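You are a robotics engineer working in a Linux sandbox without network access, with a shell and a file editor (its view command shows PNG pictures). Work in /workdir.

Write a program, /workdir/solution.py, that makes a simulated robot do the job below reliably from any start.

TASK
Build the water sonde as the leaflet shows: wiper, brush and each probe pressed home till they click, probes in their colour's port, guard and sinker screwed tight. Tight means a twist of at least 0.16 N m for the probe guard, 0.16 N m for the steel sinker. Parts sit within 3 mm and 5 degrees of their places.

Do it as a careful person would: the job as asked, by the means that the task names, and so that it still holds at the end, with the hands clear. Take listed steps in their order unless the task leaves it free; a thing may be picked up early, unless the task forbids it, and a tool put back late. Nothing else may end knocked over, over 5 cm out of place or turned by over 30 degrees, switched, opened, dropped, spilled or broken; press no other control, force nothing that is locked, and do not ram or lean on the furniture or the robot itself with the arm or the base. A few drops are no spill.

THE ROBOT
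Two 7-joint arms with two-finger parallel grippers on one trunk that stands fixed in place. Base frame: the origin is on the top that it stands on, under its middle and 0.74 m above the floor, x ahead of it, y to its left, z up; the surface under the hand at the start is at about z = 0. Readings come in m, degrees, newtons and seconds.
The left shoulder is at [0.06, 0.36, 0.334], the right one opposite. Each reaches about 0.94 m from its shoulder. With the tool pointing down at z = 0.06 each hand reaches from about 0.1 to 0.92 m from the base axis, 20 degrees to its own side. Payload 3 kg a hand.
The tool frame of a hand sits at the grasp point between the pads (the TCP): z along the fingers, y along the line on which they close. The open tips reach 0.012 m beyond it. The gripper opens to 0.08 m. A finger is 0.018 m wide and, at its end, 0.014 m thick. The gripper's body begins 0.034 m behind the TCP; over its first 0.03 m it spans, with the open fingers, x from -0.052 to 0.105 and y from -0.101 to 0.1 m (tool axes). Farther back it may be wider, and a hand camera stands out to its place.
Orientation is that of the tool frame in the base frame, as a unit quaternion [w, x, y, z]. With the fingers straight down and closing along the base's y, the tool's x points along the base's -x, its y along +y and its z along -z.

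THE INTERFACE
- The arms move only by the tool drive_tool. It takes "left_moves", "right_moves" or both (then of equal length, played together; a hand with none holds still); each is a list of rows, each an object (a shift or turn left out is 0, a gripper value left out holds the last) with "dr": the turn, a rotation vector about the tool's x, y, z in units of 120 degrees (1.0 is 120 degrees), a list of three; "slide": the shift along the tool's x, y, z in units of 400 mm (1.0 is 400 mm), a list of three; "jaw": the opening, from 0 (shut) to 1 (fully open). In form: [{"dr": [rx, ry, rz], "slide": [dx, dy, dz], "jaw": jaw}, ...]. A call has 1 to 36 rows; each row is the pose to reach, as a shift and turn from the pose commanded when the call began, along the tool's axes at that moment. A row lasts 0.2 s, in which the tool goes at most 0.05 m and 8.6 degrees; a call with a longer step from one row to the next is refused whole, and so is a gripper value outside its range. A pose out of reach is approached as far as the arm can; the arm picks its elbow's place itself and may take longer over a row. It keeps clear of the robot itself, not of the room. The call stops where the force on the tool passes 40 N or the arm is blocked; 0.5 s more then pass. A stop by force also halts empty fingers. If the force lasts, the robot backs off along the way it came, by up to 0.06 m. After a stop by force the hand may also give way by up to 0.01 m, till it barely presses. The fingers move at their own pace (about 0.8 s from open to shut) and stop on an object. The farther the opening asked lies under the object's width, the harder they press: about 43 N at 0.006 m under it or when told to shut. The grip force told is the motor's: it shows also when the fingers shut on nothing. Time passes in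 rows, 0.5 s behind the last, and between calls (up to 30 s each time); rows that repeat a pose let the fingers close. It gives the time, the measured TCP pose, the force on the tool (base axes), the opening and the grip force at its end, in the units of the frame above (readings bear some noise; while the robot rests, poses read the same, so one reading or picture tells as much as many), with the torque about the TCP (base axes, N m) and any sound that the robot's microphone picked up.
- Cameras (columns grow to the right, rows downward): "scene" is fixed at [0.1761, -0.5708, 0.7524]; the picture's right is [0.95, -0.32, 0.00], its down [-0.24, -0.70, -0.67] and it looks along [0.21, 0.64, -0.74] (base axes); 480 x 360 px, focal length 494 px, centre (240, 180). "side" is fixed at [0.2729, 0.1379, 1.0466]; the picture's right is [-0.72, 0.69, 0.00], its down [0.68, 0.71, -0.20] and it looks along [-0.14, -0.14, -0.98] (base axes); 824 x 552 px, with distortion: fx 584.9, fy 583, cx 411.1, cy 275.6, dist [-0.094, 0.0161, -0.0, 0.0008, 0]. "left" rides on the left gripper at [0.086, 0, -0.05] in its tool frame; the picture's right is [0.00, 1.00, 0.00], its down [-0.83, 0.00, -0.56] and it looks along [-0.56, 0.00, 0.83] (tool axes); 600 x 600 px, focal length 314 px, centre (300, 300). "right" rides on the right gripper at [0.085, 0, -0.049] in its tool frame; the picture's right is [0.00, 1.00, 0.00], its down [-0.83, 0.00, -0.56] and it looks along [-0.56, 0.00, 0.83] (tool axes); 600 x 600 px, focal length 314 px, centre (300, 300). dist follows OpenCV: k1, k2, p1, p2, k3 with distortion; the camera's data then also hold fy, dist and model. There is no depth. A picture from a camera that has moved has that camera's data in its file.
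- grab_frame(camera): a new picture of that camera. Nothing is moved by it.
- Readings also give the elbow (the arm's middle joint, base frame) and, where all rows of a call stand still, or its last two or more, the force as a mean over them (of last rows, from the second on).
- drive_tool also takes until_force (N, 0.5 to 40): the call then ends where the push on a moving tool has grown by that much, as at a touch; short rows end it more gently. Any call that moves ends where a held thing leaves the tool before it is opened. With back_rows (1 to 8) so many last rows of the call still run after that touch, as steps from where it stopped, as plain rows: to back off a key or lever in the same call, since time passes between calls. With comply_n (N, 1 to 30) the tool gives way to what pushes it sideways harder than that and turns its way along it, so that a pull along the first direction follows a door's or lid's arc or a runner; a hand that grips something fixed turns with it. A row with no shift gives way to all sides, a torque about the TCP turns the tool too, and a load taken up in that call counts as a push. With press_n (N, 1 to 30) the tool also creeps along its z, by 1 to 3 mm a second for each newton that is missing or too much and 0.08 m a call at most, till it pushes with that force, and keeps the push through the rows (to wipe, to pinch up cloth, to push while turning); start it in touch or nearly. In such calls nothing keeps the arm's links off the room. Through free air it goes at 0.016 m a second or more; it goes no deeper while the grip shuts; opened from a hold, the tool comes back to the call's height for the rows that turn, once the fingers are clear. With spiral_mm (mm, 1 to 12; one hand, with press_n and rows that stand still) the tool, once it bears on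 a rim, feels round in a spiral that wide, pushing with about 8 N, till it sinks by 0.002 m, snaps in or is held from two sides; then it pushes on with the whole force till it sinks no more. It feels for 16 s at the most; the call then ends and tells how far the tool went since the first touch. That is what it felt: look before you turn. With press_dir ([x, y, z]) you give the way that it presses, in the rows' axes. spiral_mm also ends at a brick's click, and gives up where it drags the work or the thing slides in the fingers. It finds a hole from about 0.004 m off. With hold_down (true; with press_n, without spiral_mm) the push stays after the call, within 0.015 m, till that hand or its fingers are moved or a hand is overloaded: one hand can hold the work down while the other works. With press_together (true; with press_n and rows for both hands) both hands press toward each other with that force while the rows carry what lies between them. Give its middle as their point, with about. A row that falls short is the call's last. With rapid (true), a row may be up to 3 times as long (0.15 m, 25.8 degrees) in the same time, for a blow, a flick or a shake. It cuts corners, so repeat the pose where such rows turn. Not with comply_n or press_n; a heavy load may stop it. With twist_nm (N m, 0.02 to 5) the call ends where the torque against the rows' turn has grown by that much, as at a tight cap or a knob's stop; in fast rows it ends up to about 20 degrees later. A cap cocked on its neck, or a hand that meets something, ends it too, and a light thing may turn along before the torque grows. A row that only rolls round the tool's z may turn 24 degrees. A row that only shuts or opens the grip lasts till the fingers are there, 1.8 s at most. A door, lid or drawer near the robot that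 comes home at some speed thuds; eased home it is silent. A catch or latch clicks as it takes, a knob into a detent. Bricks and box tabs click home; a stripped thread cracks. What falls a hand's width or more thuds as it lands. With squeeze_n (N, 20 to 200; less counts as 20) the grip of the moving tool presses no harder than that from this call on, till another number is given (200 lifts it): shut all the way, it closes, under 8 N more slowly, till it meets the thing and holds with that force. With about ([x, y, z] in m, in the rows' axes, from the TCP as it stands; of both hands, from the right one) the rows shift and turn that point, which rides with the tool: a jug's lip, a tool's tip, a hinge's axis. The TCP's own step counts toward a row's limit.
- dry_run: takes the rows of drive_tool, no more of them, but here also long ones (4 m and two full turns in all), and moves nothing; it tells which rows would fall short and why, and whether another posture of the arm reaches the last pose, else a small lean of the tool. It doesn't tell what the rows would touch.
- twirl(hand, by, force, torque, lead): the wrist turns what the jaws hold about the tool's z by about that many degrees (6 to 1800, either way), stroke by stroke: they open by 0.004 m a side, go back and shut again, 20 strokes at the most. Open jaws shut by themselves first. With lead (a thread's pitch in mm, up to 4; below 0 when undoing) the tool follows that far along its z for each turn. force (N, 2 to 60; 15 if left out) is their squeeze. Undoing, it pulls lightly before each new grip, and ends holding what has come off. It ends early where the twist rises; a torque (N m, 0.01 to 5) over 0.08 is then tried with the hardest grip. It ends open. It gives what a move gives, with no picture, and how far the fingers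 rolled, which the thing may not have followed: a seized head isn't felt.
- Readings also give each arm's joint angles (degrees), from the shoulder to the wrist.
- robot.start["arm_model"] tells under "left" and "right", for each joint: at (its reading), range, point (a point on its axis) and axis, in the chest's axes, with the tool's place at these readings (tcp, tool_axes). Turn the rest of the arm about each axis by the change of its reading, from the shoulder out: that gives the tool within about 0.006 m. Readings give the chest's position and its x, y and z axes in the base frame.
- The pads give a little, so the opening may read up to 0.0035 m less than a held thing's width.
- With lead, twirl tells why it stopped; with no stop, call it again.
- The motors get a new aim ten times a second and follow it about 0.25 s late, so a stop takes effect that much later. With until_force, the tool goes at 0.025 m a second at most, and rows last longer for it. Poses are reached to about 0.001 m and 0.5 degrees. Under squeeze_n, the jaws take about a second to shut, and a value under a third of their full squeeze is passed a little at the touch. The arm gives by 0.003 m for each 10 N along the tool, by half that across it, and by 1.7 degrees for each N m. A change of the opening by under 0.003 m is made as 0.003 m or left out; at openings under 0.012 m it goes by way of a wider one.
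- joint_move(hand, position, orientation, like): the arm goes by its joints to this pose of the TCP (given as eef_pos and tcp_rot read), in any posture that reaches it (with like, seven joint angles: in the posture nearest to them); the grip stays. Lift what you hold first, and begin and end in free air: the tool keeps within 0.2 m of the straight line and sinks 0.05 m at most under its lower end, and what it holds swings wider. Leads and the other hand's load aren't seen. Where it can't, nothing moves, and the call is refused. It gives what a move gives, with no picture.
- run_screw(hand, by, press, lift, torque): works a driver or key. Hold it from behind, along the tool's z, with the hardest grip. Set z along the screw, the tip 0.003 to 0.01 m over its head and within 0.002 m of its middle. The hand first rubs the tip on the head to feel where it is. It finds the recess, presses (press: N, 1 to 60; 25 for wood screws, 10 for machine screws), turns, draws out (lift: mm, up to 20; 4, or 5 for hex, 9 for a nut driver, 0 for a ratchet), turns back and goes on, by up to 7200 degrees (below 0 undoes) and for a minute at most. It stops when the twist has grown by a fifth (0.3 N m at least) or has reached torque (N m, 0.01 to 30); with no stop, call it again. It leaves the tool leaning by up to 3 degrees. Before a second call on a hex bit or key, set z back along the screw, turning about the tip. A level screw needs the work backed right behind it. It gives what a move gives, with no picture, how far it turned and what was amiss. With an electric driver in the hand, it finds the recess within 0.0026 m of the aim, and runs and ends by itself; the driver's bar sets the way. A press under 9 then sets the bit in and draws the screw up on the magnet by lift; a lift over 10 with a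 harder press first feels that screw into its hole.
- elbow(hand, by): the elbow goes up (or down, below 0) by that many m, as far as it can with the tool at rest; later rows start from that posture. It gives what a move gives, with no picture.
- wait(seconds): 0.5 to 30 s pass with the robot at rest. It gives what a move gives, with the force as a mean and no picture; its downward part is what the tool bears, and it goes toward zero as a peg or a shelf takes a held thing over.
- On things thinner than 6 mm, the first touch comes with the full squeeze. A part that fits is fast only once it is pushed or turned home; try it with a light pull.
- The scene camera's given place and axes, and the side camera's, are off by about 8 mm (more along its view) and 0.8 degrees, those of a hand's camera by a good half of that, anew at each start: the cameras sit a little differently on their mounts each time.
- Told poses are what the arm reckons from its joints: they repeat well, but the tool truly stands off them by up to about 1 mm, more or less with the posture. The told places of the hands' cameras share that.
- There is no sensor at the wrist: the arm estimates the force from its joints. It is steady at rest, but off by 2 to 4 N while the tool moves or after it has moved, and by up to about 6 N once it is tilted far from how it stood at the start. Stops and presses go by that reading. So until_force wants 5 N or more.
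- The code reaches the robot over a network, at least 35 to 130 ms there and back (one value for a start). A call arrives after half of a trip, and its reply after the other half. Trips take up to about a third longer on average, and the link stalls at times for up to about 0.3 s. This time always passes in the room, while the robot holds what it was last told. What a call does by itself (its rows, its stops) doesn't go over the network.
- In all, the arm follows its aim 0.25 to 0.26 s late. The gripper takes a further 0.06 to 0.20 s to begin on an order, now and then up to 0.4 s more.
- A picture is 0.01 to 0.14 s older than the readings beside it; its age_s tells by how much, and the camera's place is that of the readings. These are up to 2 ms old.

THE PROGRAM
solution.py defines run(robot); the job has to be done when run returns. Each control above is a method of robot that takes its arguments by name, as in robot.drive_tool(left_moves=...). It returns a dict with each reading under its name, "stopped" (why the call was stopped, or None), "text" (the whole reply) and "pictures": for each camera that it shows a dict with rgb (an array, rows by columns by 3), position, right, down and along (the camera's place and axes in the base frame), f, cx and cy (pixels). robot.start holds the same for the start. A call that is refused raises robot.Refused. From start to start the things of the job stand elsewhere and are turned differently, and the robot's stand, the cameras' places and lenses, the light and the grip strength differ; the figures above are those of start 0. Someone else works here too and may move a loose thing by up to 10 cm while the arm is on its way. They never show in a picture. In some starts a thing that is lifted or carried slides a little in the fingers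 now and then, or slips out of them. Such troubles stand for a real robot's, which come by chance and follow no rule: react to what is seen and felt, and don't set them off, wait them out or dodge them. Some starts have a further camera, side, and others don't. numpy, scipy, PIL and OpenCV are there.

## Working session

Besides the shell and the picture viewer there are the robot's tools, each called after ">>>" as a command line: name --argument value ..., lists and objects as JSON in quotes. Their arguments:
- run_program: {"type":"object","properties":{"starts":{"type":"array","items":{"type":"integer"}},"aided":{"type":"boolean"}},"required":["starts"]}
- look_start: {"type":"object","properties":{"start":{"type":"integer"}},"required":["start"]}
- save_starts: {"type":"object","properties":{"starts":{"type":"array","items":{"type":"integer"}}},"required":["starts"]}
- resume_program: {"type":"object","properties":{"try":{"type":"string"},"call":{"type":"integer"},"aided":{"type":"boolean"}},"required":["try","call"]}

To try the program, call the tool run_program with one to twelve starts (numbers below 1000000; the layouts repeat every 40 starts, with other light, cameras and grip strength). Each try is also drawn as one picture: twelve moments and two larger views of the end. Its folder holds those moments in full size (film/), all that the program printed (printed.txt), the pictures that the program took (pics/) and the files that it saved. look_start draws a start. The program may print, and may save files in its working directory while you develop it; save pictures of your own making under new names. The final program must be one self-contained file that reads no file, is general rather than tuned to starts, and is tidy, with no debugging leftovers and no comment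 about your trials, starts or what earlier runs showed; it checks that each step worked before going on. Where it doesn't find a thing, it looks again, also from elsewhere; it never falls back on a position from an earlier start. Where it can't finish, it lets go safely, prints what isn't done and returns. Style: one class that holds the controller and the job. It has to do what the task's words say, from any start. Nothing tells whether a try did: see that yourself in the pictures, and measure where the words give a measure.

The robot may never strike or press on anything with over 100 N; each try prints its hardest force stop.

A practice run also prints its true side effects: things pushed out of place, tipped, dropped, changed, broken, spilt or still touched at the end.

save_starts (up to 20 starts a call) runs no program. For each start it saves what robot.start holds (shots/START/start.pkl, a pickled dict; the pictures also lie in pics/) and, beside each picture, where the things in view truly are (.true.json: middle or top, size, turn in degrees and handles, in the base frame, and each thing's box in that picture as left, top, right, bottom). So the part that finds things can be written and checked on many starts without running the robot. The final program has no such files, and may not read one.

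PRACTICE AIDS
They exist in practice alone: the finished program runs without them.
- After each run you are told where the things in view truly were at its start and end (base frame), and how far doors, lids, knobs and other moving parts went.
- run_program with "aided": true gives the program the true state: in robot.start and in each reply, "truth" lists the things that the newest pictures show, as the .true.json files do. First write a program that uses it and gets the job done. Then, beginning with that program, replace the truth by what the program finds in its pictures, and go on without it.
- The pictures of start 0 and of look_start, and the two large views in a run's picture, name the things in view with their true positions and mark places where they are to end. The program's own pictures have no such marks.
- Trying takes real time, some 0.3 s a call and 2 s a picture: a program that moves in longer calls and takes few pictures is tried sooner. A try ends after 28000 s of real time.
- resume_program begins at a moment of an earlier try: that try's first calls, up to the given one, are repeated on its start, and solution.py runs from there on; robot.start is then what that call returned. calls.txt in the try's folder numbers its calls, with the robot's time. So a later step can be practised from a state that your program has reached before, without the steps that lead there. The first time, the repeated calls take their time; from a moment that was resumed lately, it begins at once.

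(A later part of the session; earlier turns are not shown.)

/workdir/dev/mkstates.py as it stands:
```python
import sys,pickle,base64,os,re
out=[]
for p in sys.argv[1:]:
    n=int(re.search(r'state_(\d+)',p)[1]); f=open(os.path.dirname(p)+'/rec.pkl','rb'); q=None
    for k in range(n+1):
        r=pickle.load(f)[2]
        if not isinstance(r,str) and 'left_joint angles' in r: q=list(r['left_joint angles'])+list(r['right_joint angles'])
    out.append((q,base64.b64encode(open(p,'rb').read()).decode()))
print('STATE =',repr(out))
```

View /tmp/a.png

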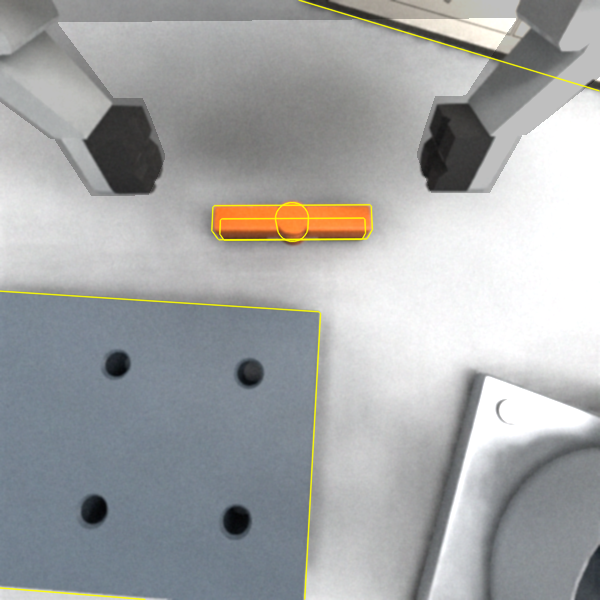

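```bash
cd /workdir && ls && wc -l src/*.py && cat mk.sh rs.sh && cat /tmp/a.py
```

```text
dev
mk.sh
mont.py
pics
rs.sh
runs
shots
solution.py
src
start0
tab.py
  216 src/head.py
  550 src/job.py
  259 src/move.py
  331 src/see.py
 1356 total
#!/bin/bash
# mk.sh [dev [extra python line]]
cd /workdir
cat src/head.py src/move.py src/see.py src/job.py > solution.py
if [ "$1" = dev ]; then cat dev/harness.py >> solution.py; echo "$2" >> solution.py; fi
python -c "import solution" && wc -l solution.py; rm -rf __pycache__
#!/bin/bash
# rs.sh state.pkl... [script.py]
cd /workdir; ./mk.sh dev; python dev/mkstates.py $(printf "%s\n" "$@" | grep pkl$) >> solution.py; for a in "$@"; do [[ $a == *.py ]] && cat $a >> solution.py; done; true
from fake import *
import re,fake
fake.LOG=open('/dev/null','w'); ims=[]
for d in sorted(glob.glob('/workdir/runs/03[23]*')):
    run=d.split('/')[-1]; L=open(d+'/log.txt').read(); m=re.search(r'===== guard after call (\d+)',L)
    if not m: continue
    b=restored(f'{d}/state_{m[1]}.pkl'); rec=records(run); ns=eval(re.search(r'find guard (\[.*?\])',L[m.end():])[1])
    V=[b.make_view(decode(rec[n][2])['pictures'][rec[n][1]['camera']],rec[n][1]['camera'],0.08) for n in ns]
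    t=[t for t in rec[ns[0]][2]['truth'] if t['name']=='probe guard'][0]
    r,p=b.find('guard',V,np.array(t['centre']),0.05,b.rests['guard']); t0=time.time(); a=b.cage_roll(p,V)
    print(run,round(r,2),a,[b.cage_roll(p,[v]) for v in V],round(time.time()-t0,1))
    v=V[0]; im=draw(b,v,[],3); im=np.ascontiguousarray((255*(im/255)**0.6).astype(np.uint8)[::-1,::-1])
    for f in p@turn(Z,a+BARS):
        w=place(f,WINDOW)
        if w[:,2].mean()>0.05: cv2.polylines(im,[np.round((b.project(v,w)+.5)*3*16).astype(np.int32)],True,(0,255,255),1,cv2.LINE_AA,4)
    ims.append(crop(b,v,np.ascontiguousarray(im[::-1,::-1]),np.array(t['centre']),0.08,200))
ims+=[ims[0]*0]*(-len(ims)%6)
cv2.imwrite('/tmp/a.png',np.vstack([np.hstack(ims[i:i+6]) for i in range(0,len(ims),6)]))
```

```bash
cd /workdir && cat src/head.py src/move.py
```

```text
"""Builds the water sonde: wiper, five probes, brush, guard and sinker, in the leaflet's order.

The hand cameras find every thing by matching a model of it, and calibrate themselves on the
sonde's port rings. Each part is looked at again just before it is taken and while it is held,
is seated by touch, and is checked by its click, its height or its twist.
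Poses are 4x4 matrices in the base frame; lengths are in metres and angles in degrees.
"""

import itertools
from contextlib import suppress
from operator import itemgetter
from types import SimpleNamespace as Record

import cv2
import numpy as np
from numpy.linalg import inv, norm
from scipy.optimize import least_squares, linear_sum_assignment, minimize
from scipy.spatial.transform import Rotation, Slerp

X, Y, Z = range(3)
first = itemgetter(0)


def shift(x=0.0, y=0.0, z=0.0):
    pose = np.eye(4)
    pose[:3, 3] = x, y, z
    return pose


def turn(axis, degrees):
    """The rotation about X, Y or Z; an array of angles gives an array of rotations."""
    angle = np.radians(degrees)
    i, j = (axis + 1) % 3, (axis + 2) % 3
    pose = np.zeros(np.shape(angle) + (4, 4)) + np.eye(4)
    pose[..., i, i] = pose[..., j, j] = np.cos(angle)
    pose[..., j, i], pose[..., i, j] = np.sin(angle), -np.sin(angle)
    return pose


def motion(vector):
    """The pose made of a shift and a rotation vector in radians."""
    pose = shift(*vector[:3])
    pose[:3, :3] = cv2.Rodrigues(np.array(vector[3:], float))[0]
    return pose


def spin_of(pose):
    return Rotation.from_matrix(pose[:3, :3]).as_rotvec(degrees=True)


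def place(pose, points):
    return np.asarray(points) @ pose[:3, :3].T + pose[:3, 3]


def bearing(vector):
    return np.degrees(np.arctan2(vector[1], vector[0]))


def wrap(degrees, middle=0.0):
    return (degrees - middle + 180) % 360 - 180 + middle


def pointing(position, yaw, tilt=0.0):
    """A tool pose with the fingers down, tipped by tilt away from the hand's camera."""
    return shift(*position) @ turn(Z, yaw) @ turn(Y, 180 - tilt)


def apart(pose, other):
    """How far one pose is from another, as a length and an angle."""
    change = inv(pose) @ other
    return norm(change[:3, 3]), norm(spin_of(change))


def piece(bottom, top, radius, weight=0.0, half=None, at=(0, 0)):
    """An upright prism with rounded corners. Its weight tells how it looks: above 0 it shows
    the thing's cue, below 0 it does not, 0 leaves that open, and None is never drawn."""
    half = np.array(half or (radius, radius))
    angles = np.radians(np.arange(7.5, 360, 15))
    around = np.c_[np.cos(angles), np.sin(angles)]
    rim = np.sign(around) * (half - radius) + radius * around + at
    corners = np.vstack([np.c_[rim, np.full(len(rim), z)] for z in (bottom, top)])
    return Record(bottom=bottom, top=top, radius=radius, half=half, at=at, weight=weight, corners=corners)


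def box_skin(low, high, spacing=0.014):
    """Points spread over the faces of a box."""
    axes = map(np.linspace, low, high, (np.subtract(high, low) / spacing).astype(int) + 2)
    points = np.array(list(itertools.product(*axes)))
    return points[(np.isclose(points, low) | np.isclose(points, high)).any(axis=1)]


def finger_skin(outline):
    """Points spread over a stretch of a finger that has this outline in the tool's y and z."""
    edges = np.linspace(outline, np.roll(outline, 1, axis=0), 4, endpoint=False).reshape(-1, 2)
    return np.array([(x, y, z) for x in (-0.009, 0, 0.009) for y, z in edges])


def corners_of(pieces):
    return np.vstack([p.corners for p in pieces])


def resting(pieces, attitude):
    """The pose of a thing that lies on the top in this attitude, with its middle over the origin."""
    middle, corners = place(attitude, (0, 0, pieces[-1].top / 2)), place(attitude, corners_of(pieces))
    return shift(*-middle[:2], -corners[:, Z].min()) @ attitude


def slant(tool):
    """How far a tool is from pointing straight down."""
    return np.degrees(np.arccos(np.clip(-tool[Z, Z], -1, 1)))


# The robot. The left arm reads its odd joints mirrored.
SHOULDERS = {"left": np.array([0.06, 0.36, 0.334]), "right": np.array([0.06, -0.36, 0.334])}
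MIRROR = {"left": np.array([-1, 1, -1, 1, -1, 1, -1]), "right": np.ones(7)}
UPPER_ARM, FOREARM, WRIST = np.array([[0.0825, 0, 0.316], [-0.0825, 0, 0.384], [-0.088, 0, 0.207]])
LIMITS = np.array([[-164, 164], [-99, 99], [-164, 164], [6, 174], [-164, 164], [-33, 179], [-209, 119]])
PARKED = np.array([35, -40, -57, 115, -33, 88, 0])
STROKE = {"left": (95, -190), "right": (-190, 95)}
FULL_OPENING, HIGH = 0.08, 0.45
FINGER = [finger_skin([(0, 0.012), (0.015, 0.012), (0.015, -0.006), (0, -0.006)]),
          finger_skin([(0.008, -0.006), (0.016, -0.006), (0.027, -0.022), (0.013, -0.022)]),
          finger_skin([(0.013, -0.022), (0.027, -0.022), (0.027, -0.036), (0.006, -0.036), (0.006, -0.029)])]
PALM = box_skin((-1, -0.101, -0.11), (1, 0.101, -0.034), (0.5, 0.01, 0.01))
PALM[:, X] *= 0.011 - 0.2 * PALM[:, Z]
PALM = np.vstack([PALM, box_skin((-0.053, -0.018, -0.096), (-0.032, 0.018, -0.049)),
                  box_skin((0.075, -0.022, -0.095), (0.106, 0.022, -0.046)),
                  box_skin((0.035, -0.01, -0.105), (0.07, 0.01, -0.075)),
                  box_skin((-0.036, -0.088, -0.15), (0.036, 0.088, -0.11), 0.03),
                  box_skin((-0.042, -0.042, -0.28), (0.042, 0.042, -0.15), 0.04)])
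FIXTURES = [(shift(), [piece(0, 0.05, 0.048), piece(0.04, 0.1, 0.005, half=(0.07, 0.028)),
                       piece(0, 1.2, 0.01, half=(0.035, 0.025))])]
FIXTURES += [(shift(*shoulder[:2]), [piece(0, 0.42, 0.075), piece(0, 0.02, 0.02, half=(0.09, 0.095), at=(-0.06, 0))])
             for shoulder in SHOULDERS.values()]
BERTH = [piece(0, 0.42, 0.08), piece(0, 0.16, 0.095), piece(0, 0.04, 0.04, half=(0.11, 0.115), at=(-0.06, 0))]
KEEP_OUT = {hand: FIXTURES[:1] + [(shift(*shoulder[:2]), BERTH) for shoulder in SHOULDERS.values()]
            + [(shift(*SHOULDERS[idle][:2]) @ turn(Z, PARKED[0] * MIRROR[idle][0]),
                [piece(0, 0.5, 0.085, half=(0.085, 0.155))])]
            for hand, idle in itertools.permutations(SHOULDERS)}

# The job. A part's origin is the middle of its foot, and z is up once it is built in.
HUES = {"red": (2, 0.3), "yellow": (42, 0.25), "green": (133, 0.12), "blue": (224, 0.3), "purple": (272, 0.12),
        "orange": (18, 0.35)}
COLOURS = ("red", "yellow", "green", "blue", "purple")
HEAD, PORT_CIRCLE, RACK_FOOT, THREAD_TURNS = 0.105, 0.029, 0.010, 3
RACK_CELLS = np.array([(x, y, RACK_FOOT) for x in (-0.05, 0, 0.05) for y in (-0.025, 0.025)])
UPRIGHT = np.eye(4)


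def grip(height, width, spins=range(0, 360, 15), cost=0.0, aside=(0, 0), slack=0.016, rough=False):
    """A place to hold a part, on its axis or aside of it, and the turns of the fingers that suit it.
    A rough grip only serves to move the part to a better place."""
    return Record(point=np.array([*aside, height]), width=width, opening=min(width + slack, FULL_OPENING),
                  spins=spins, cost=cost, rough=rough)


def part(cue, pieces, attitudes, grips, home, entry, lead=0.0, symmetry=0, stand=0.0):
    """attitudes: the ways it can lie, first on its side; home: height of its foot when built in; entry: how
    far above that it meets its seat; lead: its thread's pitch; symmetry: 0 if it is round."""
    rests = [shift(z=stand)] + [resting(pieces, attitude) for attitude in attitudes]
    return Record(cue=cue, pieces=pieces, rests=rests, grips=grips, home=home, entry=entry,
                  lead=lead, symmetry=symmetry)


PARTS = {"wiper": part(
    "edges", [piece(0, 0.012, 0.004), piece(0.012, 0.074, 0.0075, 1), piece(0.074, 0.084, 0.003, 0.01)],
    [turn(Y, 90)], [grip(0.062, 0.015), grip(0.070, 0.015, cost=1), grip(0.04, 0.015, cost=2, rough=True)],
    0.093, 0.012, stand=RACK_FOOT)}
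PARTS.update({f"{colour} probe": part(
    colour, [piece(0, 0.012, 0.004, -1), piece(0.012, 0.020, 0.007, -1), piece(0.020, 0.064, 0.007, 1),
             piece(0.064, 0.071, 0.007, -1), piece(0.071, 0.074, 0.0055, -1)],
    [turn(Y, 90)], [grip(0.056, 0.014), grip(0.066, 0.014, cost=1)]
    + [grip(height, 0.014, cost=2, rough=True) for height in (0.04, 0.02)], 0.093, 0.012, stand=RACK_FOOT)
    for colour in COLOURS})
RACKED = tuple(PARTS)
PARTS["brush"] = part(
    "orange", [piece(0, 0.006, 0.001, -1, (0.033, 0.004)), piece(0.006, 0.015, 0.001, 1, (0.034, 0.006)),
               piece(0.006, 0.0155, 0.007, 1)],
    [turn(X, 90), turn(X, 180)],
    [grip(0.0145, 0.014, (0, 180)), grip(0.0145, 0.068, (90, 270), 2), grip(0.008, 0.068, (90, 270), 2, rough=True)]
    + [grip(height, 0.013, (-skew, skew, 180 - skew, 180 + skew), 3 + skew / 20, (x, 0), 0.016 + skew / 1100, True)
       for height in (0.0145, 0.006) for x in (-0.022, 0, 0.022) for skew in (0, 25, 45, 60)],
    0.168, 0.009, symmetry=180)
PARTS["guard"] = part(
    "dark", [piece(0, 0.020, 0.0425, 0.7), piece(0.020, 0.095, 0.0425, 0.25), piece(0.095, 0.101, 0.0425, 1),
             piece(0.101, 0.119, 0.016, 2), piece(0.119, 0.131, 0.004)],
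    [turn(Y, 90), turn(Y, 143)],
    [grip(0.118, 0.0315)], 0.0955, 0.0095, lead=0.0015)
RIM_GRIPS = [grip(0.004, 0.004, (0, 180), 0, (0, y), 0.022, True) for y in (-0.04, 0.04)]
BARS = np.arange(0, 360, 60)
WINDOW = np.array([turn(Z, angle)[:3, X] * 0.0425 + (0, 0, height) for height, way in ((0.020, 1), (0.095, -1))
                   for angle in np.linspace(8.5, 51.5, 4)[::way]])
PARTS["sinker"] = part(
    "edges", [piece(0, 0.02, 0.021, 1), piece(0, 0, 0.021, 1), piece(0.02, 0.02, 0.021, 1), piece(0.022, 0.022, 0.019, 1)],
    [turn(Y, 90), turn(Y, 180)],
    [grip(0.016, 0.042), grip(0.022, 0.042, cost=1.5), grip(0.007, 0.042, rough=True)], 0.214, 0.0125, lead=0.00125)
DELIVERED = {"guard": 1, "brush": 0, "sinker": 0}

MODELS = dict(PARTS)
MODELS.update({f"{colour} ring": Record(
    cue=colour, pieces=[piece(0, 0.0001, 0.008, 1), piece(0.0001, 0.0002, 0.005, -1)],
    rests=[shift(z=HEAD)], symmetry=0) for colour in COLOURS})
MODELS["sonde"] = Record(pieces=[piece(0, 0.006, 0.001, half=(0.06, 0.07)), piece(0.006, 0.035, 0.05),
                                 piece(0.006, 0.035, 0.002, None, (0.012, 0.018), (0.057, -0.007)),
                                 piece(0.035, HEAD, 0.039)])
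MODELS["rack"] = Record(pieces=[piece(0, 0.022, 0.001, half=(0.075, 0.05))])
MODELS["leaflet"] = Record(
    cue="cream", pieces=[piece(0, 0.305, 0.001, 1, (0.002, 0.21))], rests=[turn(Y, 30)], symmetry=360)
MODELS["easel"] = Record(pieces=[piece(0, 0.05 * k, 0.001, None, (0.195 - 0.029 * k, 0.21)) for k in range(1, 6)])

SURVEY = {"left": (0.22, 0.0), "right": (-0.5, -0.26, -0.02)}
CALIBRATION = ((0, 0.25, 0.0), (80, 0.17, 0.01), (0, 0.17, -0.02), (-85, 0.24, 0.03), (-170, 0.18, 0.0))
TAPS = [0.002 * ring * np.exp(1j * np.pi * k / 3 / max(ring, 1)) for ring in (1, 0, 2) for k in range(6 * ring or 1)]
TILTS = [sign * tilt for tilt in (12, 25, 35, 45, 55, 67, 80, 92, 110, 130, 140, 152, 165) for sign in (1, -1)] + [0]
SKIM = 0.0015
HOVER, TWIST, ATTEMPTS, WORKSPACE, SEEN, EASY, WORST = 0.05, 0.3, 10, 0.48, 0.2, 9, 18


class SondeBuilder:
    """Drives one arm at a time, with the other one parked, and builds the sonde with it."""

    def __init__(self, robot):
        self.robot, self.reply = robot, robot.start
        self.troubles = (RuntimeError, robot.Refused)
        self.hand = self.held = None
        self.clicked, self.bumps = False, 0
        self.things, self.built, self.lost = {}, [], set()
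        self.seats, self.ports, self.casts, self.failures, self.refused, self.cage_grips = {}, {}, {}, [], [], []
        self.rests = {name: [model.rests[DELIVERED.get(name, 0)]] for name, model in PARTS.items()}
        self.corrections = {hand: np.eye(4) for hand in SHOULDERS}
        self.mounts = {hand: inv(self.tool(hand)) @ self.told_camera(robot.start["pictures"][hand])
                       for hand in SHOULDERS}

    def read(self, name, hand=None):
        return np.array(self.reply[f"{hand or self.hand}_{name}"])

    def tool(self, hand=None):
        pose = shift(*self.read("eef_pos", hand))
        pose[:3, :3] = Rotation.from_quat(np.roll(self.read("tcp_rot", hand), -1)).as_matrix()
        return pose

    # ---------------------------------------------------------------- the arm and its room

    @staticmethod
    def links(hand, joints):
        """The poses of the elbow, the wrist and the tool for one set of joint readings or many."""
        q = (joints * MIRROR[hand]).T
        elbow = shift(*SHOULDERS[hand]) @ turn(Z, q[0]) @ turn(Y, q[1]) @ turn(Z, q[2]) @ shift(*UPPER_ARM)
        wrist = elbow @ turn(Y, q[3]) @ shift(*FOREARM)
        return elbow, wrist, wrist @ turn(Z, q[4]) @ turn(Y, q[5]) @ shift(*WRIST) @ turn(Z, q[6])

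    @staticmethod
    def postures(hand, tool):
        """The joint readings that put the tool at this pose, for every few degrees of the last joint."""
        q7 = np.arange(*LIMITS[6], 3.0) * MIRROR[hand][6]
        wrist = tool @ turn(Z, -q7) @ shift(*-WRIST)
        reach = np.einsum("nji,nj->in", wrist[:, :3, :3], wrist[:, :3, 3] - SHOULDERS[hand])
        upper, fore, found = norm(UPPER_ARM), norm(FOREARM), []
        with np.errstate(invalid="ignore"):
            bend = np.arccos((norm(reach, axis=0) ** 2 - upper ** 2 - fore ** 2) / (2 * upper * fore))
            q4 = np.degrees(bend) + bearing(UPPER_ARM[[Z, X]]) - bearing(FOREARM[[Z, X]])
            chord = (turn(Y, -q4)[:, :3, :3] @ UPPER_ARM + FOREARM).T
            swing = np.degrees(np.arccos(chord[Z] / np.hypot(reach[X], reach[Z])))
            for side, lean in itertools.product((1, -1), repeat=2):
                q6 = side * swing - bearing(reach[[Z, X]])
                q5 = bearing(chord) - bearing(np.einsum("nij,jn->in", turn(Y, q6)[:, :3, :3], reach))
                arm = wrist @ turn(Y, -q6) @ turn(Z, -q5) @ turn(Y, -q4)
                q2 = lean * np.degrees(np.arccos(arm[:, Z, Z]))
                q1, q3 = bearing(lean * arm[:, :2, Z].T), bearing((-lean * arm[:, Z, X], lean * arm[:, Z, Y]))
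                found.append(np.column_stack([q1, q2, q3, q4, q5, q6, q7]))
            joints = wrap(np.vstack(found) * MIRROR[hand], LIMITS.mean(axis=1))
            return joints[((joints > LIMITS[:, 0] + 3) & (joints < LIMITS[:, 1] - 3)).all(axis=1)]

    def strain(self, hand, joints):
        """How awkward postures are: near limits, twisted, with a low elbow, or near things or the other arm."""
        margins = np.minimum(joints - LIMITS[:, 0], LIMITS[:, 1] - joints)
        elbow, wrist, _ = (pose[:, :3, 3] for pose in self.links(hand, joints))
        room = self.distance(np.linspace(elbow, wrist, 5).reshape(-1, 3), fixtures=KEEP_OUT[hand])
        room = np.minimum(room.reshape(5, -1).min(axis=0), wrist[:, Z])
        berth = norm(np.maximum(wrist - SHOULDERS[hand] * (1, -1, 1), (-1, -1, 0)), axis=1)
        return ((np.maximum(20 - margins, 0) ** 2).sum(axis=1) / 100 + (np.maximum(0.09 - room, 0) / 0.015) ** 2
                + (joints[:, 0] / 150) ** 2 + (joints[:, 2] / 70) ** 2 + (joints[:, 4] / 80) ** 4
                + (np.maximum(20 - joints[:, 5], 0) / 10) ** 2 + 3 * (0.66 - elbow[:, Z])
                + (np.maximum(0.255 - berth, 0) / 0.02) ** 2)

    def posture(self, hand, tool):
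        """The easiest way to hold the tool at this pose, as (strain, joint readings)."""
        joints = self.postures(hand, tool)
        if not len(joints):
            return np.inf, None
        strains = self.strain(hand, joints)
        return strains.min(), joints[strains.argmin()]

    def posture_near(self, tool, joints):
        found = self.postures(self.hand, tool)
        if not len(found):
            raise RuntimeError("a pose is out of reach")
        return found[norm(found - joints, axis=1).argmin()]

    @staticmethod
    def fingers(gap):
        return [(points + [0, gap / 2, 0]) * [1, side, 1] for points in FINGER for side in (1, -1)]

    def body(self, gap):
        """Points on the hand and on what it holds, in the tool's frame."""
        load = [place(inv(self.held.pose), corners_of(PARTS[self.held.name].pieces))] if self.held else []
        return np.vstack([PALM] + self.fingers(gap) + load)

    @staticmethod
    def distance_to(solids, points):
        """For each point, the distance to the nearest of the (pose, pieces); 0.2 at most."""
        nearest = np.full(len(points), 0.2)
        for pose, pieces in solids:
            local = place(inv(pose), points)
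            near = np.abs(local[:, :2]).max(axis=1) < 0.15 + max(p.half.max() for p in pieces)
            x, y, z = local[near].T
            for p in pieces:
                dx, dy = np.abs([x - p.at[X], y - p.at[Y]]) - p.half[:, None] + p.radius
                side = np.hypot(np.maximum(dx, 0), np.maximum(dy, 0)) - p.radius
                end = np.maximum(p.bottom - z, z - p.top)
                nearest[near] = np.minimum(nearest[near], np.hypot(np.maximum(side, 0), np.maximum(end, 0)))
        return nearest

    def distance(self, points, skip=(), fixtures=FIXTURES):
        things = [(pose, MODELS[name].pieces) for name, pose in self.things.items() if name not in skip]
        return self.distance_to(things + list(fixtures), points)

    # ---------------------------------------------------------------- moving

    def moves(self, changes, opening=None):
        """The working hand's rows for changes that are each a shift and a rotation vector in the tool's axes."""
        rows = [{"slide": [float(v) / 0.4 for v in row[:3]], "dr": [float(v) / 120 for v in row[3:]]}
                for row in changes]
        if opening is not None:
            rows[0]["jaw"] = float(min(opening / FULL_OPENING, 1))
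        return {f"{self.hand}_moves": rows}

    def drive(self, changes, opening=None, **options):
        """Plays rows and returns why the robot stopped, if it did."""
        self.reply = self.robot.drive_tool(**self.moves(changes, opening), **options)
        self.clicked |= any(sound in str(self.reply.get("heard")) for sound in ("snap", "click"))
        if self.held and opening is None and not self.holds(self.held.grip):
            raise RuntimeError("it slipped out of the fingers")
        return self.reply["stopped"]

    def holds(self, hold):
        gap = self.read("finger_gap")
        return gap > 0.001 and abs(gap - hold.width) < 0.0045

    def set_jaws(self, opening):
        self.drive(np.zeros((1, 6)), opening)

    def change_to(self, pose):
        change = inv(self.tool()) @ pose
        return np.r_[change[:3, 3], spin_of(change)]

    def follow(self, *legs, opening=None):
        """Moves through free air along lists of poses, with a short rest at the end of each."""
        path, last = [], self.tool()
        for leg in legs:
            poses = np.array([last, *leg])
            steps = [max(np.divide(apart(a, b), (0.044, 7.5))) + 1e-6 for a, b in zip(poses, poses[1:])]
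            marks = np.r_[0, np.cumsum(steps)]
            stops = np.linspace(0, marks[-1], int(marks[-1]) + 2)[1:]
            rows = np.tile(np.eye(4), (len(stops), 1, 1))
            rows[:, :3, :3] = Slerp(marks, Rotation.from_matrix(poses[:, :3, :3]))(stops).as_matrix()
            rows[:, :3, 3] = np.column_stack([np.interp(stops, marks, poses[:, axis, 3]) for axis in range(3)])
            path += [*rows] + [poses[-1]] * int(len(rows) > 1 and leg is not legs[-1])
            last = poses[-1]
        for start in range(0, len(path), 22):
            changes = [self.change_to(pose) for pose in path[start:start + 22]]
            if norm(changes[0][:3]) > 0.0495 or norm(changes[0][3:]) > 8.5:
                return False
            stopped = self.drive(changes, opening)
            if stopped:
                self.bumps += 1
                raise RuntimeError(stopped)
        return max(np.divide(apart(self.tool(), last), (0.004, 2))) < 1

    def rise(self, height):
        if self.tool()[Z, 3] < height - 0.005:
            self.follow([shift(z=height - self.tool()[Z, 3]) @ self.tool()])

    def perch(self, tool):
        """The pose nearest to this one that is high above everything and well clear of the robot."""
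        shoulder, wrist = SHOULDERS[self.hand][:2], place(tool, (0, 0, -0.15))[:2]
        span = norm(wrist - shoulder)
        x, y = shoulder + (wrist - shoulder) * np.clip(span, 0.36, 0.48) / span
        return shift(max(x, 0.25) - wrist[X], y - wrist[Y], HIGH - tool[Z, 3]) @ tool

    def swing(self, joints):
        """Moves by the joints, high above everything."""
        self.follow([shift(z=max(HIGH - 0.08 - self.tool()[Z, 3], 0)) @ self.tool(), self.perch(self.tool())])
        tool = self.links(self.hand, joints)[2]
        rotation = np.roll(Rotation.from_matrix(tool[:3, :3]).as_quat(), 1)
        self.reply = self.robot.joint_move(hand=self.hand, position=tool[:3, 3].tolist(),
                                           orientation=rotation.tolist(), like=np.float64(joints).tolist())

    def relax(self):
        """Brings the elbow back up when it has drifted into an awkward posture."""
        now = self.read("joint angles")
        strain, joints = self.posture(self.hand, self.tool())
        if self.strain(self.hand, now[None])[0] > strain + 0.8:
            rise = np.diff(self.links(self.hand, np.array([now, joints]))[0][:, Z, 3])[0]
            if rise > 0.005:
                self.reply = self.robot.elbow(hand=self.hand, by=float(rise))

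    def use(self, hand):
        """Makes this the working hand and parks the other one."""
        if hand != self.hand:
            self.hand = next(other for other in SHOULDERS if other != hand)
            self.swing(PARKED)
            self.hand = hand

    def route(self, target, joints):
        """Up, across as the joints would go but high enough to clear everything, and down."""
        across = self.links(self.hand, np.linspace(self.read("joint angles"), joints, 24))[2]
        across[0], across[-1] = self.tool(), target
        body = self.body(max(self.read("finger_gap"), 0.03))
        for height in np.arange(across[:, Z, 3].min(), 0.7, 0.02):
            across[:, Z, 3] = np.maximum(across[:, Z, 3], height)
            points = np.vstack([place(pose, body) for pose in across])
            if min(points[:, Z].min() - 0.02, self.distance(points, fixtures=()).min()) > 0.016:
                break
        return across[:1], across[1:], [target]

    def can_follow(self, poses):
        changes = np.array([self.change_to(pose) for pose in poses])
        for last, spin in zip(changes[:, 3:], changes[1:, 3:]):
            if norm(spin - last) > 180:
                spin -= 360 * spin / norm(spin)
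        return "fall short" not in self.robot.dry_run(**self.moves(changes))["text"]

    def travel(self, target, opening=None, depth=0.0):
        """Goes over everything to the target, in a posture from which the tool can sink by depth."""
        lowest = shift(z=-depth) @ target
        joints = self.posture(self.hand, lowest)[1]
        if joints is not None:
            self.relax()
            twisted = np.abs(joints - self.read("joint angles"))[[2, 4]].max() > 50
            for by_joints in (twisted, not twisted):
                with suppress(self.robot.Refused):
                    if by_joints:
                        self.swing(self.posture_near(self.perch(target), joints))
                    legs = self.route(target, self.posture_near(target, joints))
                    if self.can_follow([*np.vstack(legs), lowest]) and self.follow(*legs, opening=opening):
                        return
        self.failures.append((self.hand, lowest))
        raise RuntimeError("a pose is out of reach")

    def reach(self, target, force=7):
        """Moves slowly straight to the target or until something is touched, and tells whether it was."""
        change = self.change_to(target)
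        count = min(int(max(norm(change[:3]) / 0.004, norm(change[3:]) / 4)) + 1, 36)
        touched = self.drive(np.linspace(0, change, count + 1)[1:], until_force=force)
        if "out of reach" in self.reply["text"]:
            raise RuntimeError("a pose is out of reach")
        return bool(touched)

    def lower(self, depth, force=7):
        return self.reach(shift(z=-depth) @ self.tool(), force)

    def press(self, force, rows, **options):
        """Pushes down with this force. The arm gives outward under a load, so it aims a little inward."""
        inward = (SHOULDERS[self.hand] - self.tool()[:3, 3])[:2]
        way = np.r_[0.13 * inward / norm(inward), -1] @ self.tool()[:3, :3]
        self.drive(np.zeros((rows, 6)), press_n=force, press_dir=(way / norm(way)).tolist(), **options)

    def roll(self, degrees, step=23.0, lead=0.0, **options):
        """Turns the tool about its z, following a thread's lead, and returns how far it went."""
        count = min(int(abs(degrees) / step) + 1, 36)
        degrees = np.clip(degrees, -step * count, step * count)
        before = self.tool()
        stopped = self.drive(np.linspace(0, [0, 0, lead * degrees / 360, 0, 0, degrees], count + 1)[1:], **options)
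        return wrap(bearing((inv(before) @ self.tool())[:2, X]), degrees / 2), stopped
```

```bash
cd /workdir && cat src/see.py
```

```text
    # ---------------------------------------------------------------- seeing

    def look(self):
        """Takes a picture with the working hand's camera."""
        picture = self.robot.grab_frame(camera=self.hand)["pictures"][self.hand]
        return self.make_view(picture, self.hand, self.read("finger_gap"))

    @staticmethod
    def told_camera(picture):
        pose = shift(*picture["position"])
        axes = np.column_stack([picture["right"], picture["down"], picture["along"]])
        pose[:3, :3] = Rotation.from_matrix(axes).as_matrix()
        return pose

    def make_view(self, picture, hand, gap):
        """A picture without colour cast, with the fingers masked and the table's brightness mapped."""
        told = self.told_camera(picture)
        view = Record(hand=hand, told=told, tool=told @ inv(self.mounts[hand]), f=picture["f"],
                      centre=np.array([picture["cx"], picture["cy"]]) - 0.5, cues={})
        rgb = cv2.GaussianBlur(picture["rgb"].astype(np.float32), (0, 0), 0.7) + 2
        hidden = np.zeros(rgb.shape[:2], np.uint8)
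        palm = np.array([(x, y, -0.0325) for x in (-0.032, 0.032) for y in (-0.101, 0.101)])
        for points in self.fingers(gap) + [palm]:
            outline = self.project(view, place(view.tool, points))
            cv2.fillConvexPoly(hidden, cv2.convexHull(outline.round().astype(np.int32)), 1)
        margin = 5 if hand in self.seats else 25
        view.clear = cv2.dilate(hidden, np.ones((margin, margin), np.uint8)) == 0

        grey = rgb.mean(axis=2)
        plain = view.clear & (np.abs(grey - cv2.blur(grey, (9, 9))) < 0.04 * grey)
        plain &= (grey > 0.6 * np.median(grey[plain])) & (rgb.max(axis=2) < 250)
        cast = self.casts.setdefault(hand, np.median(rgb[plain] / grey[plain, None], axis=0))
        view.rgb = rgb / cast
        view.grey = view.rgb.mean(axis=2)
        share = plain.astype(np.float32)
        view.light = ((cv2.blur(share * view.grey, (151, 151)) + 0.02 * np.median(view.grey[plain]))
                      / (cv2.blur(share, (151, 151)) + 0.02))
        return view

    def camera(self, view):
        return view.told @ self.corrections[view.hand]

    def project(self, view, points):
        local = place(inv(self.camera(view)), points)
        return local[..., :2] / np.maximum(local[..., 2:], 0.005) * view.f + view.centre

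    @staticmethod
    def sample(image, pixels):
        return cv2.remap(image, pixels.astype(np.float32), None, cv2.INTER_LINEAR)

    @staticmethod
    def cue(view, name):
        """Where the view shows a colour: 1 for yes, -1 for no and 0 behind the fingers.
        The cue 'edges' is the gradient of the log brightness instead."""
        if name not in view.cues:
            red, green, blue = cv2.split(view.rgb)
            if name == "edges":
                level = cv2.GaussianBlur(np.log(view.grey + 0.1 * view.light), (0, 0), 0.8)
                view.cues[name] = np.dstack(np.gradient(level)[::-1]) * view.clear[..., None]
                return view.cues[name]
            if name == "dark":
                value = (0.45 - view.grey / view.light) / 0.12
            elif name == "cream":
                warmth = cv2.blur((red - blue) / (red + blue), (3, 3))
                value = np.minimum((warmth - 0.022) / 0.012, (view.grey / view.light - 0.6) / 0.1)
                value = cv2.morphologyEx(value, cv2.MORPH_CLOSE, np.ones((5, 5), np.uint8))
            else:
                hue, saturation = HUES[name]
                chroma = (red - (green + blue) / 2 + 0.866j * (green - blue)) * np.exp(-1j * np.radians(hue))
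                strength = (chroma.real - 2 * np.abs(chroma.imag)).astype(np.float32)
                peak = cv2.dilate(strength, np.ones((5, 5), np.uint8))
                value = 4 * strength / np.maximum(peak, saturation * view.grey + 0.06 * view.light) - 2
            view.cues[name] = (np.clip(value, -1, 1) * view.clear).astype(np.float32)
        return view.cues[name]

    def outlines(self, view, model, pose, above=-1.0):
        """The pieces of a model that reach above a height, as (weight, polygon in the picture), from far to near.
        A flat piece is a face, which shows from its own end only."""
        height = place(inv(pose), self.camera(view)[:3, 3])[Z]
        drawn = [p for p in model.pieces if p.weight is not None and (p.top > p.bottom or (height > p.top) == (p.top > 0))]
        drawn.sort(key=lambda p: -abs(height - (p.bottom + p.top) / 2))
        corners = place(pose, np.reshape([p.corners for p in drawn], (len(drawn), 48, 3)))
        return [(p.weight, cv2.convexHull(pixels)[:, 0]) for p, pixels, top in
                zip(drawn, self.project(view, corners).astype(np.float32), corners[..., Z].max(axis=1)) if top > above]

    def edge_fit(self, view, outline):
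        """How well the view's edges run along an outline, from -1 to 1."""
        loop = np.vstack([outline, outline[:1]])
        along = np.r_[0, np.cumsum(norm(np.diff(loop, axis=0), axis=1))]
        stops = np.linspace(0, along[-1], 48, endpoint=False)
        points = np.column_stack([np.interp(stops, along, side) for side in loop.T])
        tangent = np.roll(points, -1, axis=0) - np.roll(points, 1, axis=0)
        tangent /= norm(tangent, axis=1, keepdims=True) + 1e-9
        slope = self.sample(self.cue(view, "edges"), points[None])[0]
        across = np.abs(slope[:, 0] * tangent[:, 1] - slope[:, 1] * tangent[:, 0])
        lengthwise = np.abs((slope * tangent).sum(axis=1))
        return np.mean((across - lengthwise) / (across + lengthwise + 0.03))

    def edge_matcher(self, view, model):
        """A function that rates how well the view's edges run along the model's outline at a pose."""
        return lambda pose: np.mean([self.edge_fit(view, outline)
                                     for weight, outline in self.outlines(view, model, pose) if weight > 0])

    @staticmethod
    def cue_of(name, pose):
        """What a thing is known by. The wiper stands in the dark rack, but may lie on the light top."""
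        return "dark" if name == "wiper" and pose[Z, Z] < 0.9 else MODELS[name].cue

    def area_matcher(self, view, name, pose, reach):
        """A function that rates how well the model covers its colour at poses within reach of this one.
        A dark thing is also rated by the sharpness of its silhouette, which its shadow lacks."""
        model, eye, middle = MODELS[name], self.camera(view)[:3, 3], self.middle(name, pose)
        pixels = np.vstack([outline for _, outline in self.outlines(view, model, pose)]).clip(-100, 700)
        band = 2 + 0.08 * np.ptp(pixels, axis=0).min()
        border = band + reach * view.f / norm(middle - eye)
        corner = pixels.min(axis=0) - border
        extent = pixels.max(axis=0) + border - corner
        scale = min(4, 220 / extent.max())
        size = tuple(int(side) + 1 for side in extent * scale)

        def polygon(outline):
            return np.round((outline - corner) * scale * 16).astype(np.int32)

        def cut_out(cue):
            window = cv2.warpAffine(self.cue(view, cue), np.c_[scale * np.eye(2), -scale * corner], size)
            for other, where in self.things.items():
                if other != name and norm((self.middle(other) - eye)[:2]) < norm((middle - eye)[:2]):
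                    for _, outline in self.outlines(view, MODELS[other], where, middle[Z] + 0.002):
                        cv2.fillConvexPoly(window, polygon(outline), 0, shift=4)
            return window

        colour, outflow = cut_out(self.cue_of(name, pose)), None
        if self.cue_of(name, pose) == "dark":
            slopes = cut_out("edges")
            slopes /= norm(slopes, axis=2, keepdims=True) + 0.06
            outflow = np.gradient(slopes[..., 0], axis=1) + np.gradient(slopes[..., 1], axis=0)

        def match(trial):
            canvas = np.zeros(colour.shape, np.float32)
            polygons = [(weight, polygon(outline)) for weight, outline in self.outlines(view, model, trial)]
            cv2.polylines(canvas, [points for _, points in polygons], True, -1, int(2 * band * scale) + 1, shift=4)
            for weight, points in polygons:
                cv2.fillConvexPoly(canvas, points, weight, shift=4)
            inside, outside = np.maximum(canvas, 0), np.maximum(-canvas, 0)
            area = (np.vdot(inside, colour) / (inside.sum() + 1) - np.vdot(outside, colour) / (outside.sum() + 1)) / 2
            if outflow is None:
                return area
            girth = cv2.arcLength(cv2.convexHull(np.vstack([points for _, points in polygons])), True) / 16
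            return 0.3 * area + 0.7 * outflow[canvas >= 0.1].sum() / girth

        return match

    def rater(self, name, pose, views, reach):
        """A function that rates from 0 to 1 how well poses near this one fit the views that show it."""
        model, matchers, shown = MODELS[name], [], 0
        corners = place(pose, [p.corners for p in model.pieces if p.weight and p.weight > 0])
        for view in views:
            share = self.sample(view.clear.astype(np.float32), self.project(view, corners)).mean()
            if share > 0.1:
                shown += share
                matchers.append(self.edge_matcher(view, model) if self.cue_of(name, pose) == "edges"
                                else self.area_matcher(view, name, pose, reach))
        return lambda trial: sum(match(trial) for match in matchers) / max(shown, min(len(views), 1.5))

    def middle(self, name, pose=None):
        return place(self.things[name] if pose is None else pose, (0, 0, MODELS[name].pieces[-1].top / 2))

    def rate(self, name, pose, views):
        return self.rater(name, pose, views, 0)(pose)

    def fit(self, name, pose, views, reach, pivot=None, freedoms=None, stiffness=0.0):
        """Refines a pose against the views and returns (rating, pose). The pose moves by the listed
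        freedoms (three shifts, three turns) of the pivot frame; by default it slides on the table."""
        model = MODELS[name]
        corners = corners_of(model.pieces)
        if pivot is None:
            pivot = shift(*place(pose, corners).mean(axis=0))
            freedoms = [0, 1] if abs(pose[Z, Z]) > 0.99 and not model.symmetry else [0, 1, 5]
        units = np.where(np.array(freedoms) < 3, 1, 2 / np.ptp(corners, axis=0).max())
        rate, local = self.rater(name, pose, views, 2 * reach), inv(pivot) @ pose

        def moved(values):
            vector = np.zeros(6)
            vector[freedoms] = values * units
            return pivot @ motion(vector) @ local

        def loss(values):
            return stiffness * (values @ values) - rate(moved(values))

        count = len(freedoms)
        steps = np.linspace(-reach, reach, 9 if model.cue == "edges" else 3)
        values = min((np.r_[a, b, np.zeros(count - 2)] for a in steps for b in steps), key=loss)
        for size in (steps[1] - steps[0]) * np.array([0.5, 0.15]):
            simplex = values + np.vstack([np.zeros(count), size * np.eye(count)])
            result = minimize(loss, values, method="Nelder-Mead", options=dict(
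                initial_simplex=simplex, xatol=size / 20, fatol=1, maxfev=50 * count))
            values = result.x
        return -result.fun, moved(values)

    @staticmethod
    def grid(centre, radius, step, height):
        offsets = np.arange(-radius, radius + step / 2, step)
        x, y = np.meshgrid(centre[X] + offsets, centre[Y] + offsets)
        return np.dstack([x, y, np.full_like(x, height)])

    @staticmethod
    def peaks(evidence, points, spacing, count):
        """The grid points of the highest local maxima."""
        kernel = np.ones((2 * int(spacing) + 3,) * 2, np.uint8)
        tops = (evidence >= cv2.dilate(evidence, kernel)) & (evidence > np.median(evidence) + 1e-3)
        return points[tops][np.argsort(-evidence[tops])[:count]]

    def roundness(self, view, points, radius):
        """How well the view shows a circle round each point of a level grid; the radius is in grid steps."""
        level = self.sample(np.log(view.grey + 0.1 * view.light), self.project(view, points))
        slope, total = np.nan_to_num(np.dstack(np.gradient(level)[::-1])), 0
        for angle in np.radians(np.arange(0, 360, 20)):
            ray = np.array([np.cos(angle), np.sin(angle)], np.float32)
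            across, lengthwise = np.abs(slope @ ray), np.abs(slope @ (ray[::-1] * np.float32([-1, 1])))
            total += cv2.warpAffine((across - lengthwise) / (across + lengthwise + 0.03),
                                    np.c_[np.eye(2), -ray * radius], level.shape)
        return total

    def seeds(self, name, rest, views, centre, radius):
        """Places near the centre where the views agree that such a thing might lie."""
        cue, pieces = self.cue_of(name, rest), [p for p in MODELS[name].pieces if p.weight and p.weight > 0]
        corners = place(rest, corners_of(pieces))
        size, circular = np.sort(np.ptp(corners, axis=0))[1], cue == "edges" and abs(rest[Z, Z]) > 0.9
        step, height = (0.0015, corners[:, Z].max()) if circular else (max(0.002, size / 20), corners[:, Z].mean())
        points = self.grid(centre, radius, step, height)
        if corners[:, Z].max() < 0.02:
            points[..., Z] += self.ground(points.reshape(-1, 3)).reshape(points.shape[:2])
        if circular:
            evidence = sum(self.roundness(view, points, pieces[-1 if rest[Z, Z] > 0 else 0].radius / step) for view in views)
        else:
            maps = [np.tanh(20 * norm(self.cue(view, cue), axis=2)) if cue == "edges" else self.cue(view, cue) for view in views]
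            evidence = np.mean([np.maximum(self.sample(image, self.project(view, points)), 0)
                                for view, image in zip(views, maps)], axis=0) ** 2
        evidence[norm(points[..., :2] - centre[:2], axis=2) > radius] = 0
        evidence[evidence > 0] *= self.is_free(name, points[evidence > 0])
        if not circular:
            evidence = cv2.GaussianBlur(evidence, (0, 0), size / step / 3)
        return [shift(*seed - (0, 0, height)) for seed in self.peaks(evidence, points, size / step / 2, 6)]

    def ground(self, points):
        """The height of the top, the rack or the sonde under each point."""
        return np.max([level * (self.distance(points * (1, 1, 0) + (0, 0, level - 0.001), PARTS, ()) <= 0)
                       for level in (0.022, 0.035, HEAD)], axis=0)

    def is_free(self, name, points):
        """Which points are where a thing of this name can be: not inside another, and among the robot's
        grey parts only if it has a colour."""
        behind = -0.1 if MODELS[name].cue in HUES else 0.03
        return (self.distance(points, (name, "rack")) > 0) & (points[:, X] > behind) | name.endswith("ring")

    def plausible(self, name, pose):
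        """From 1 for a pose in the open down to 0 for one that is sunk into the top or other things."""
        corners = place(pose, corners_of(MODELS[name].pieces))
        core = 0.8 * corners + 0.2 * corners.mean(axis=0)
        return np.mean(self.is_free(name, core) & (core[:, Z] > -0.001)) ** 4

    def ends(self, name, pose, views):
        """For a lying thing, the best place along its axis as it is, and the best one end for end."""
        length = MODELS[name].pieces[-1].top
        rate = self.rater(name, pose, views, length / 2)
        return [max((pose @ shift(z=along) @ way for along in np.linspace(-0.35, 0.35, 29) * length), key=rate)
                for way in (UPRIGHT, shift(z=length) @ turn(X, 180))]

    def find(self, name, views, centre, radius, rests=None):
        """The best (rating, pose) for a thing that rests within radius of the centre."""
        model, found = MODELS[name], [(0.0, None)]
        size = np.sort(np.ptp(corners_of(model.pieces), axis=0))
        reach = min(size[1] / 3, 0.012)
        for rest in rests or model.rests:
            yaws = range(0, model.symmetry if abs(rest[Z, Z]) > 0.99 else 360, 20) or [0]
            count = 3 if size[1] > 0.05 else 7 if self.cue_of(name, rest) == "edges" and len(yaws) > 1 else 1
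            steps = (np.arange(count) - count // 2) * size[1] / (2 * count - 1)
            guesses = []
            for seed in self.seeds(name, rest, views, np.asarray(centre), radius):
                rate = self.rater(name, seed @ rest, views, size[2] / 2)
                for yaw in yaws:
                    poses = [shift(x, y) @ seed @ turn(Z, yaw) @ rest for x in steps for y in steps]
                    guesses.append(max(((rate(pose), pose) for pose in poses), key=first))
            fits = [self.fit(name, guess, views, reach) for _, guess in sorted(guesses, key=first)[-5:]]
            if fits and abs(rest[Z, Z]) < 0.9:
                fits += [self.fit(name, guess, views, reach / 3) for guess in self.ends(name, max(fits, key=first)[1], views)]
            found += [(rating * self.plausible(name, pose), pose) for rating, pose in fits]
        return max(found, key=first)

    def marks(self, name, pose, views):
        """How well the views show what tells one end of a part from the other: its small pieces, or the sinker's hole."""
        if name == "sinker":
            hole = place(pose, self.grid((0, 0), 0.004, 0.002, 0))
            return 0.3 * sum(self.sample(self.cue(view, "dark"), self.project(view, hole)).max() for view in views
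                             if place(inv(pose), self.camera(view)[:3, 3])[Z] < -0.05) / len(views)
        return np.mean([self.edge_fit(view, outline) for view in views
                        for weight, outline in self.outlines(view, PARTS[name], pose) if weight < 0.1])

    def cage_roll(self, pose, views):
        """The angle about the guard's axis at which its first bar lies, told by the windows that face the views."""
        def rate(angle):
            windows = [(place(frame, WINDOW), frame[:3, :3] @ turn(Z, 30)[:3, X]) for frame in pose @ turn(Z, angle + BARS)]
            return sum(max(normal @ sight / norm(sight), 0) * self.edge_fit(view, self.project(view, window))
                       for window, normal in windows for view in views
                       for sight in [self.camera(view)[:3, 3] - window.mean(axis=0)])

        return max(range(60), key=rate)

    def find_fallen(self, name, views, guess):
        """The best (rating, pose) for a part near a guessed pose that may lie or lean in any way.
        An end that its seat has refused before is less likely to be its foot."""
        model = PARTS[name]
        half = shift(z=model.pieces[-1].top / 2)

        def refit(pose, reach):
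            rating, pose = self.fit(name, pose, views, reach, pose @ half, list(range(6 if model.symmetry else 5)))
            corners = place(pose, corners_of(model.pieces))
            supported = min(corners[:, Z].min(), self.distance(corners, (name,)).min()) < 0.006
            return rating * self.plausible(name, pose) * supported, pose

        rested = [self.find(name, views, self.middle(name, guess), 0.04, [rest]) for rest in model.rests]
        rested = [fit for fit in rested + [self.fit(name, guess, views, 0.005)] if fit[0] > 0]
        if not rested:
            return 0.0, None
        best = max((refit(pose, 0.01) for _, pose in rested), key=first)[1]
        leaning = [refit(pose, 0.003) for pose in self.ends(name, best, views)]
        fits = [(rating + 0.04, pose) for rating, pose in rested] + leaning
        scores = [rating + self.marks(name, pose, views) - 0.12 * sum(axis @ pose[:3, Z] > 0.7 for axis in self.refused)
                  for rating, pose in fits]
        return fits[np.argmax(scores)]
```

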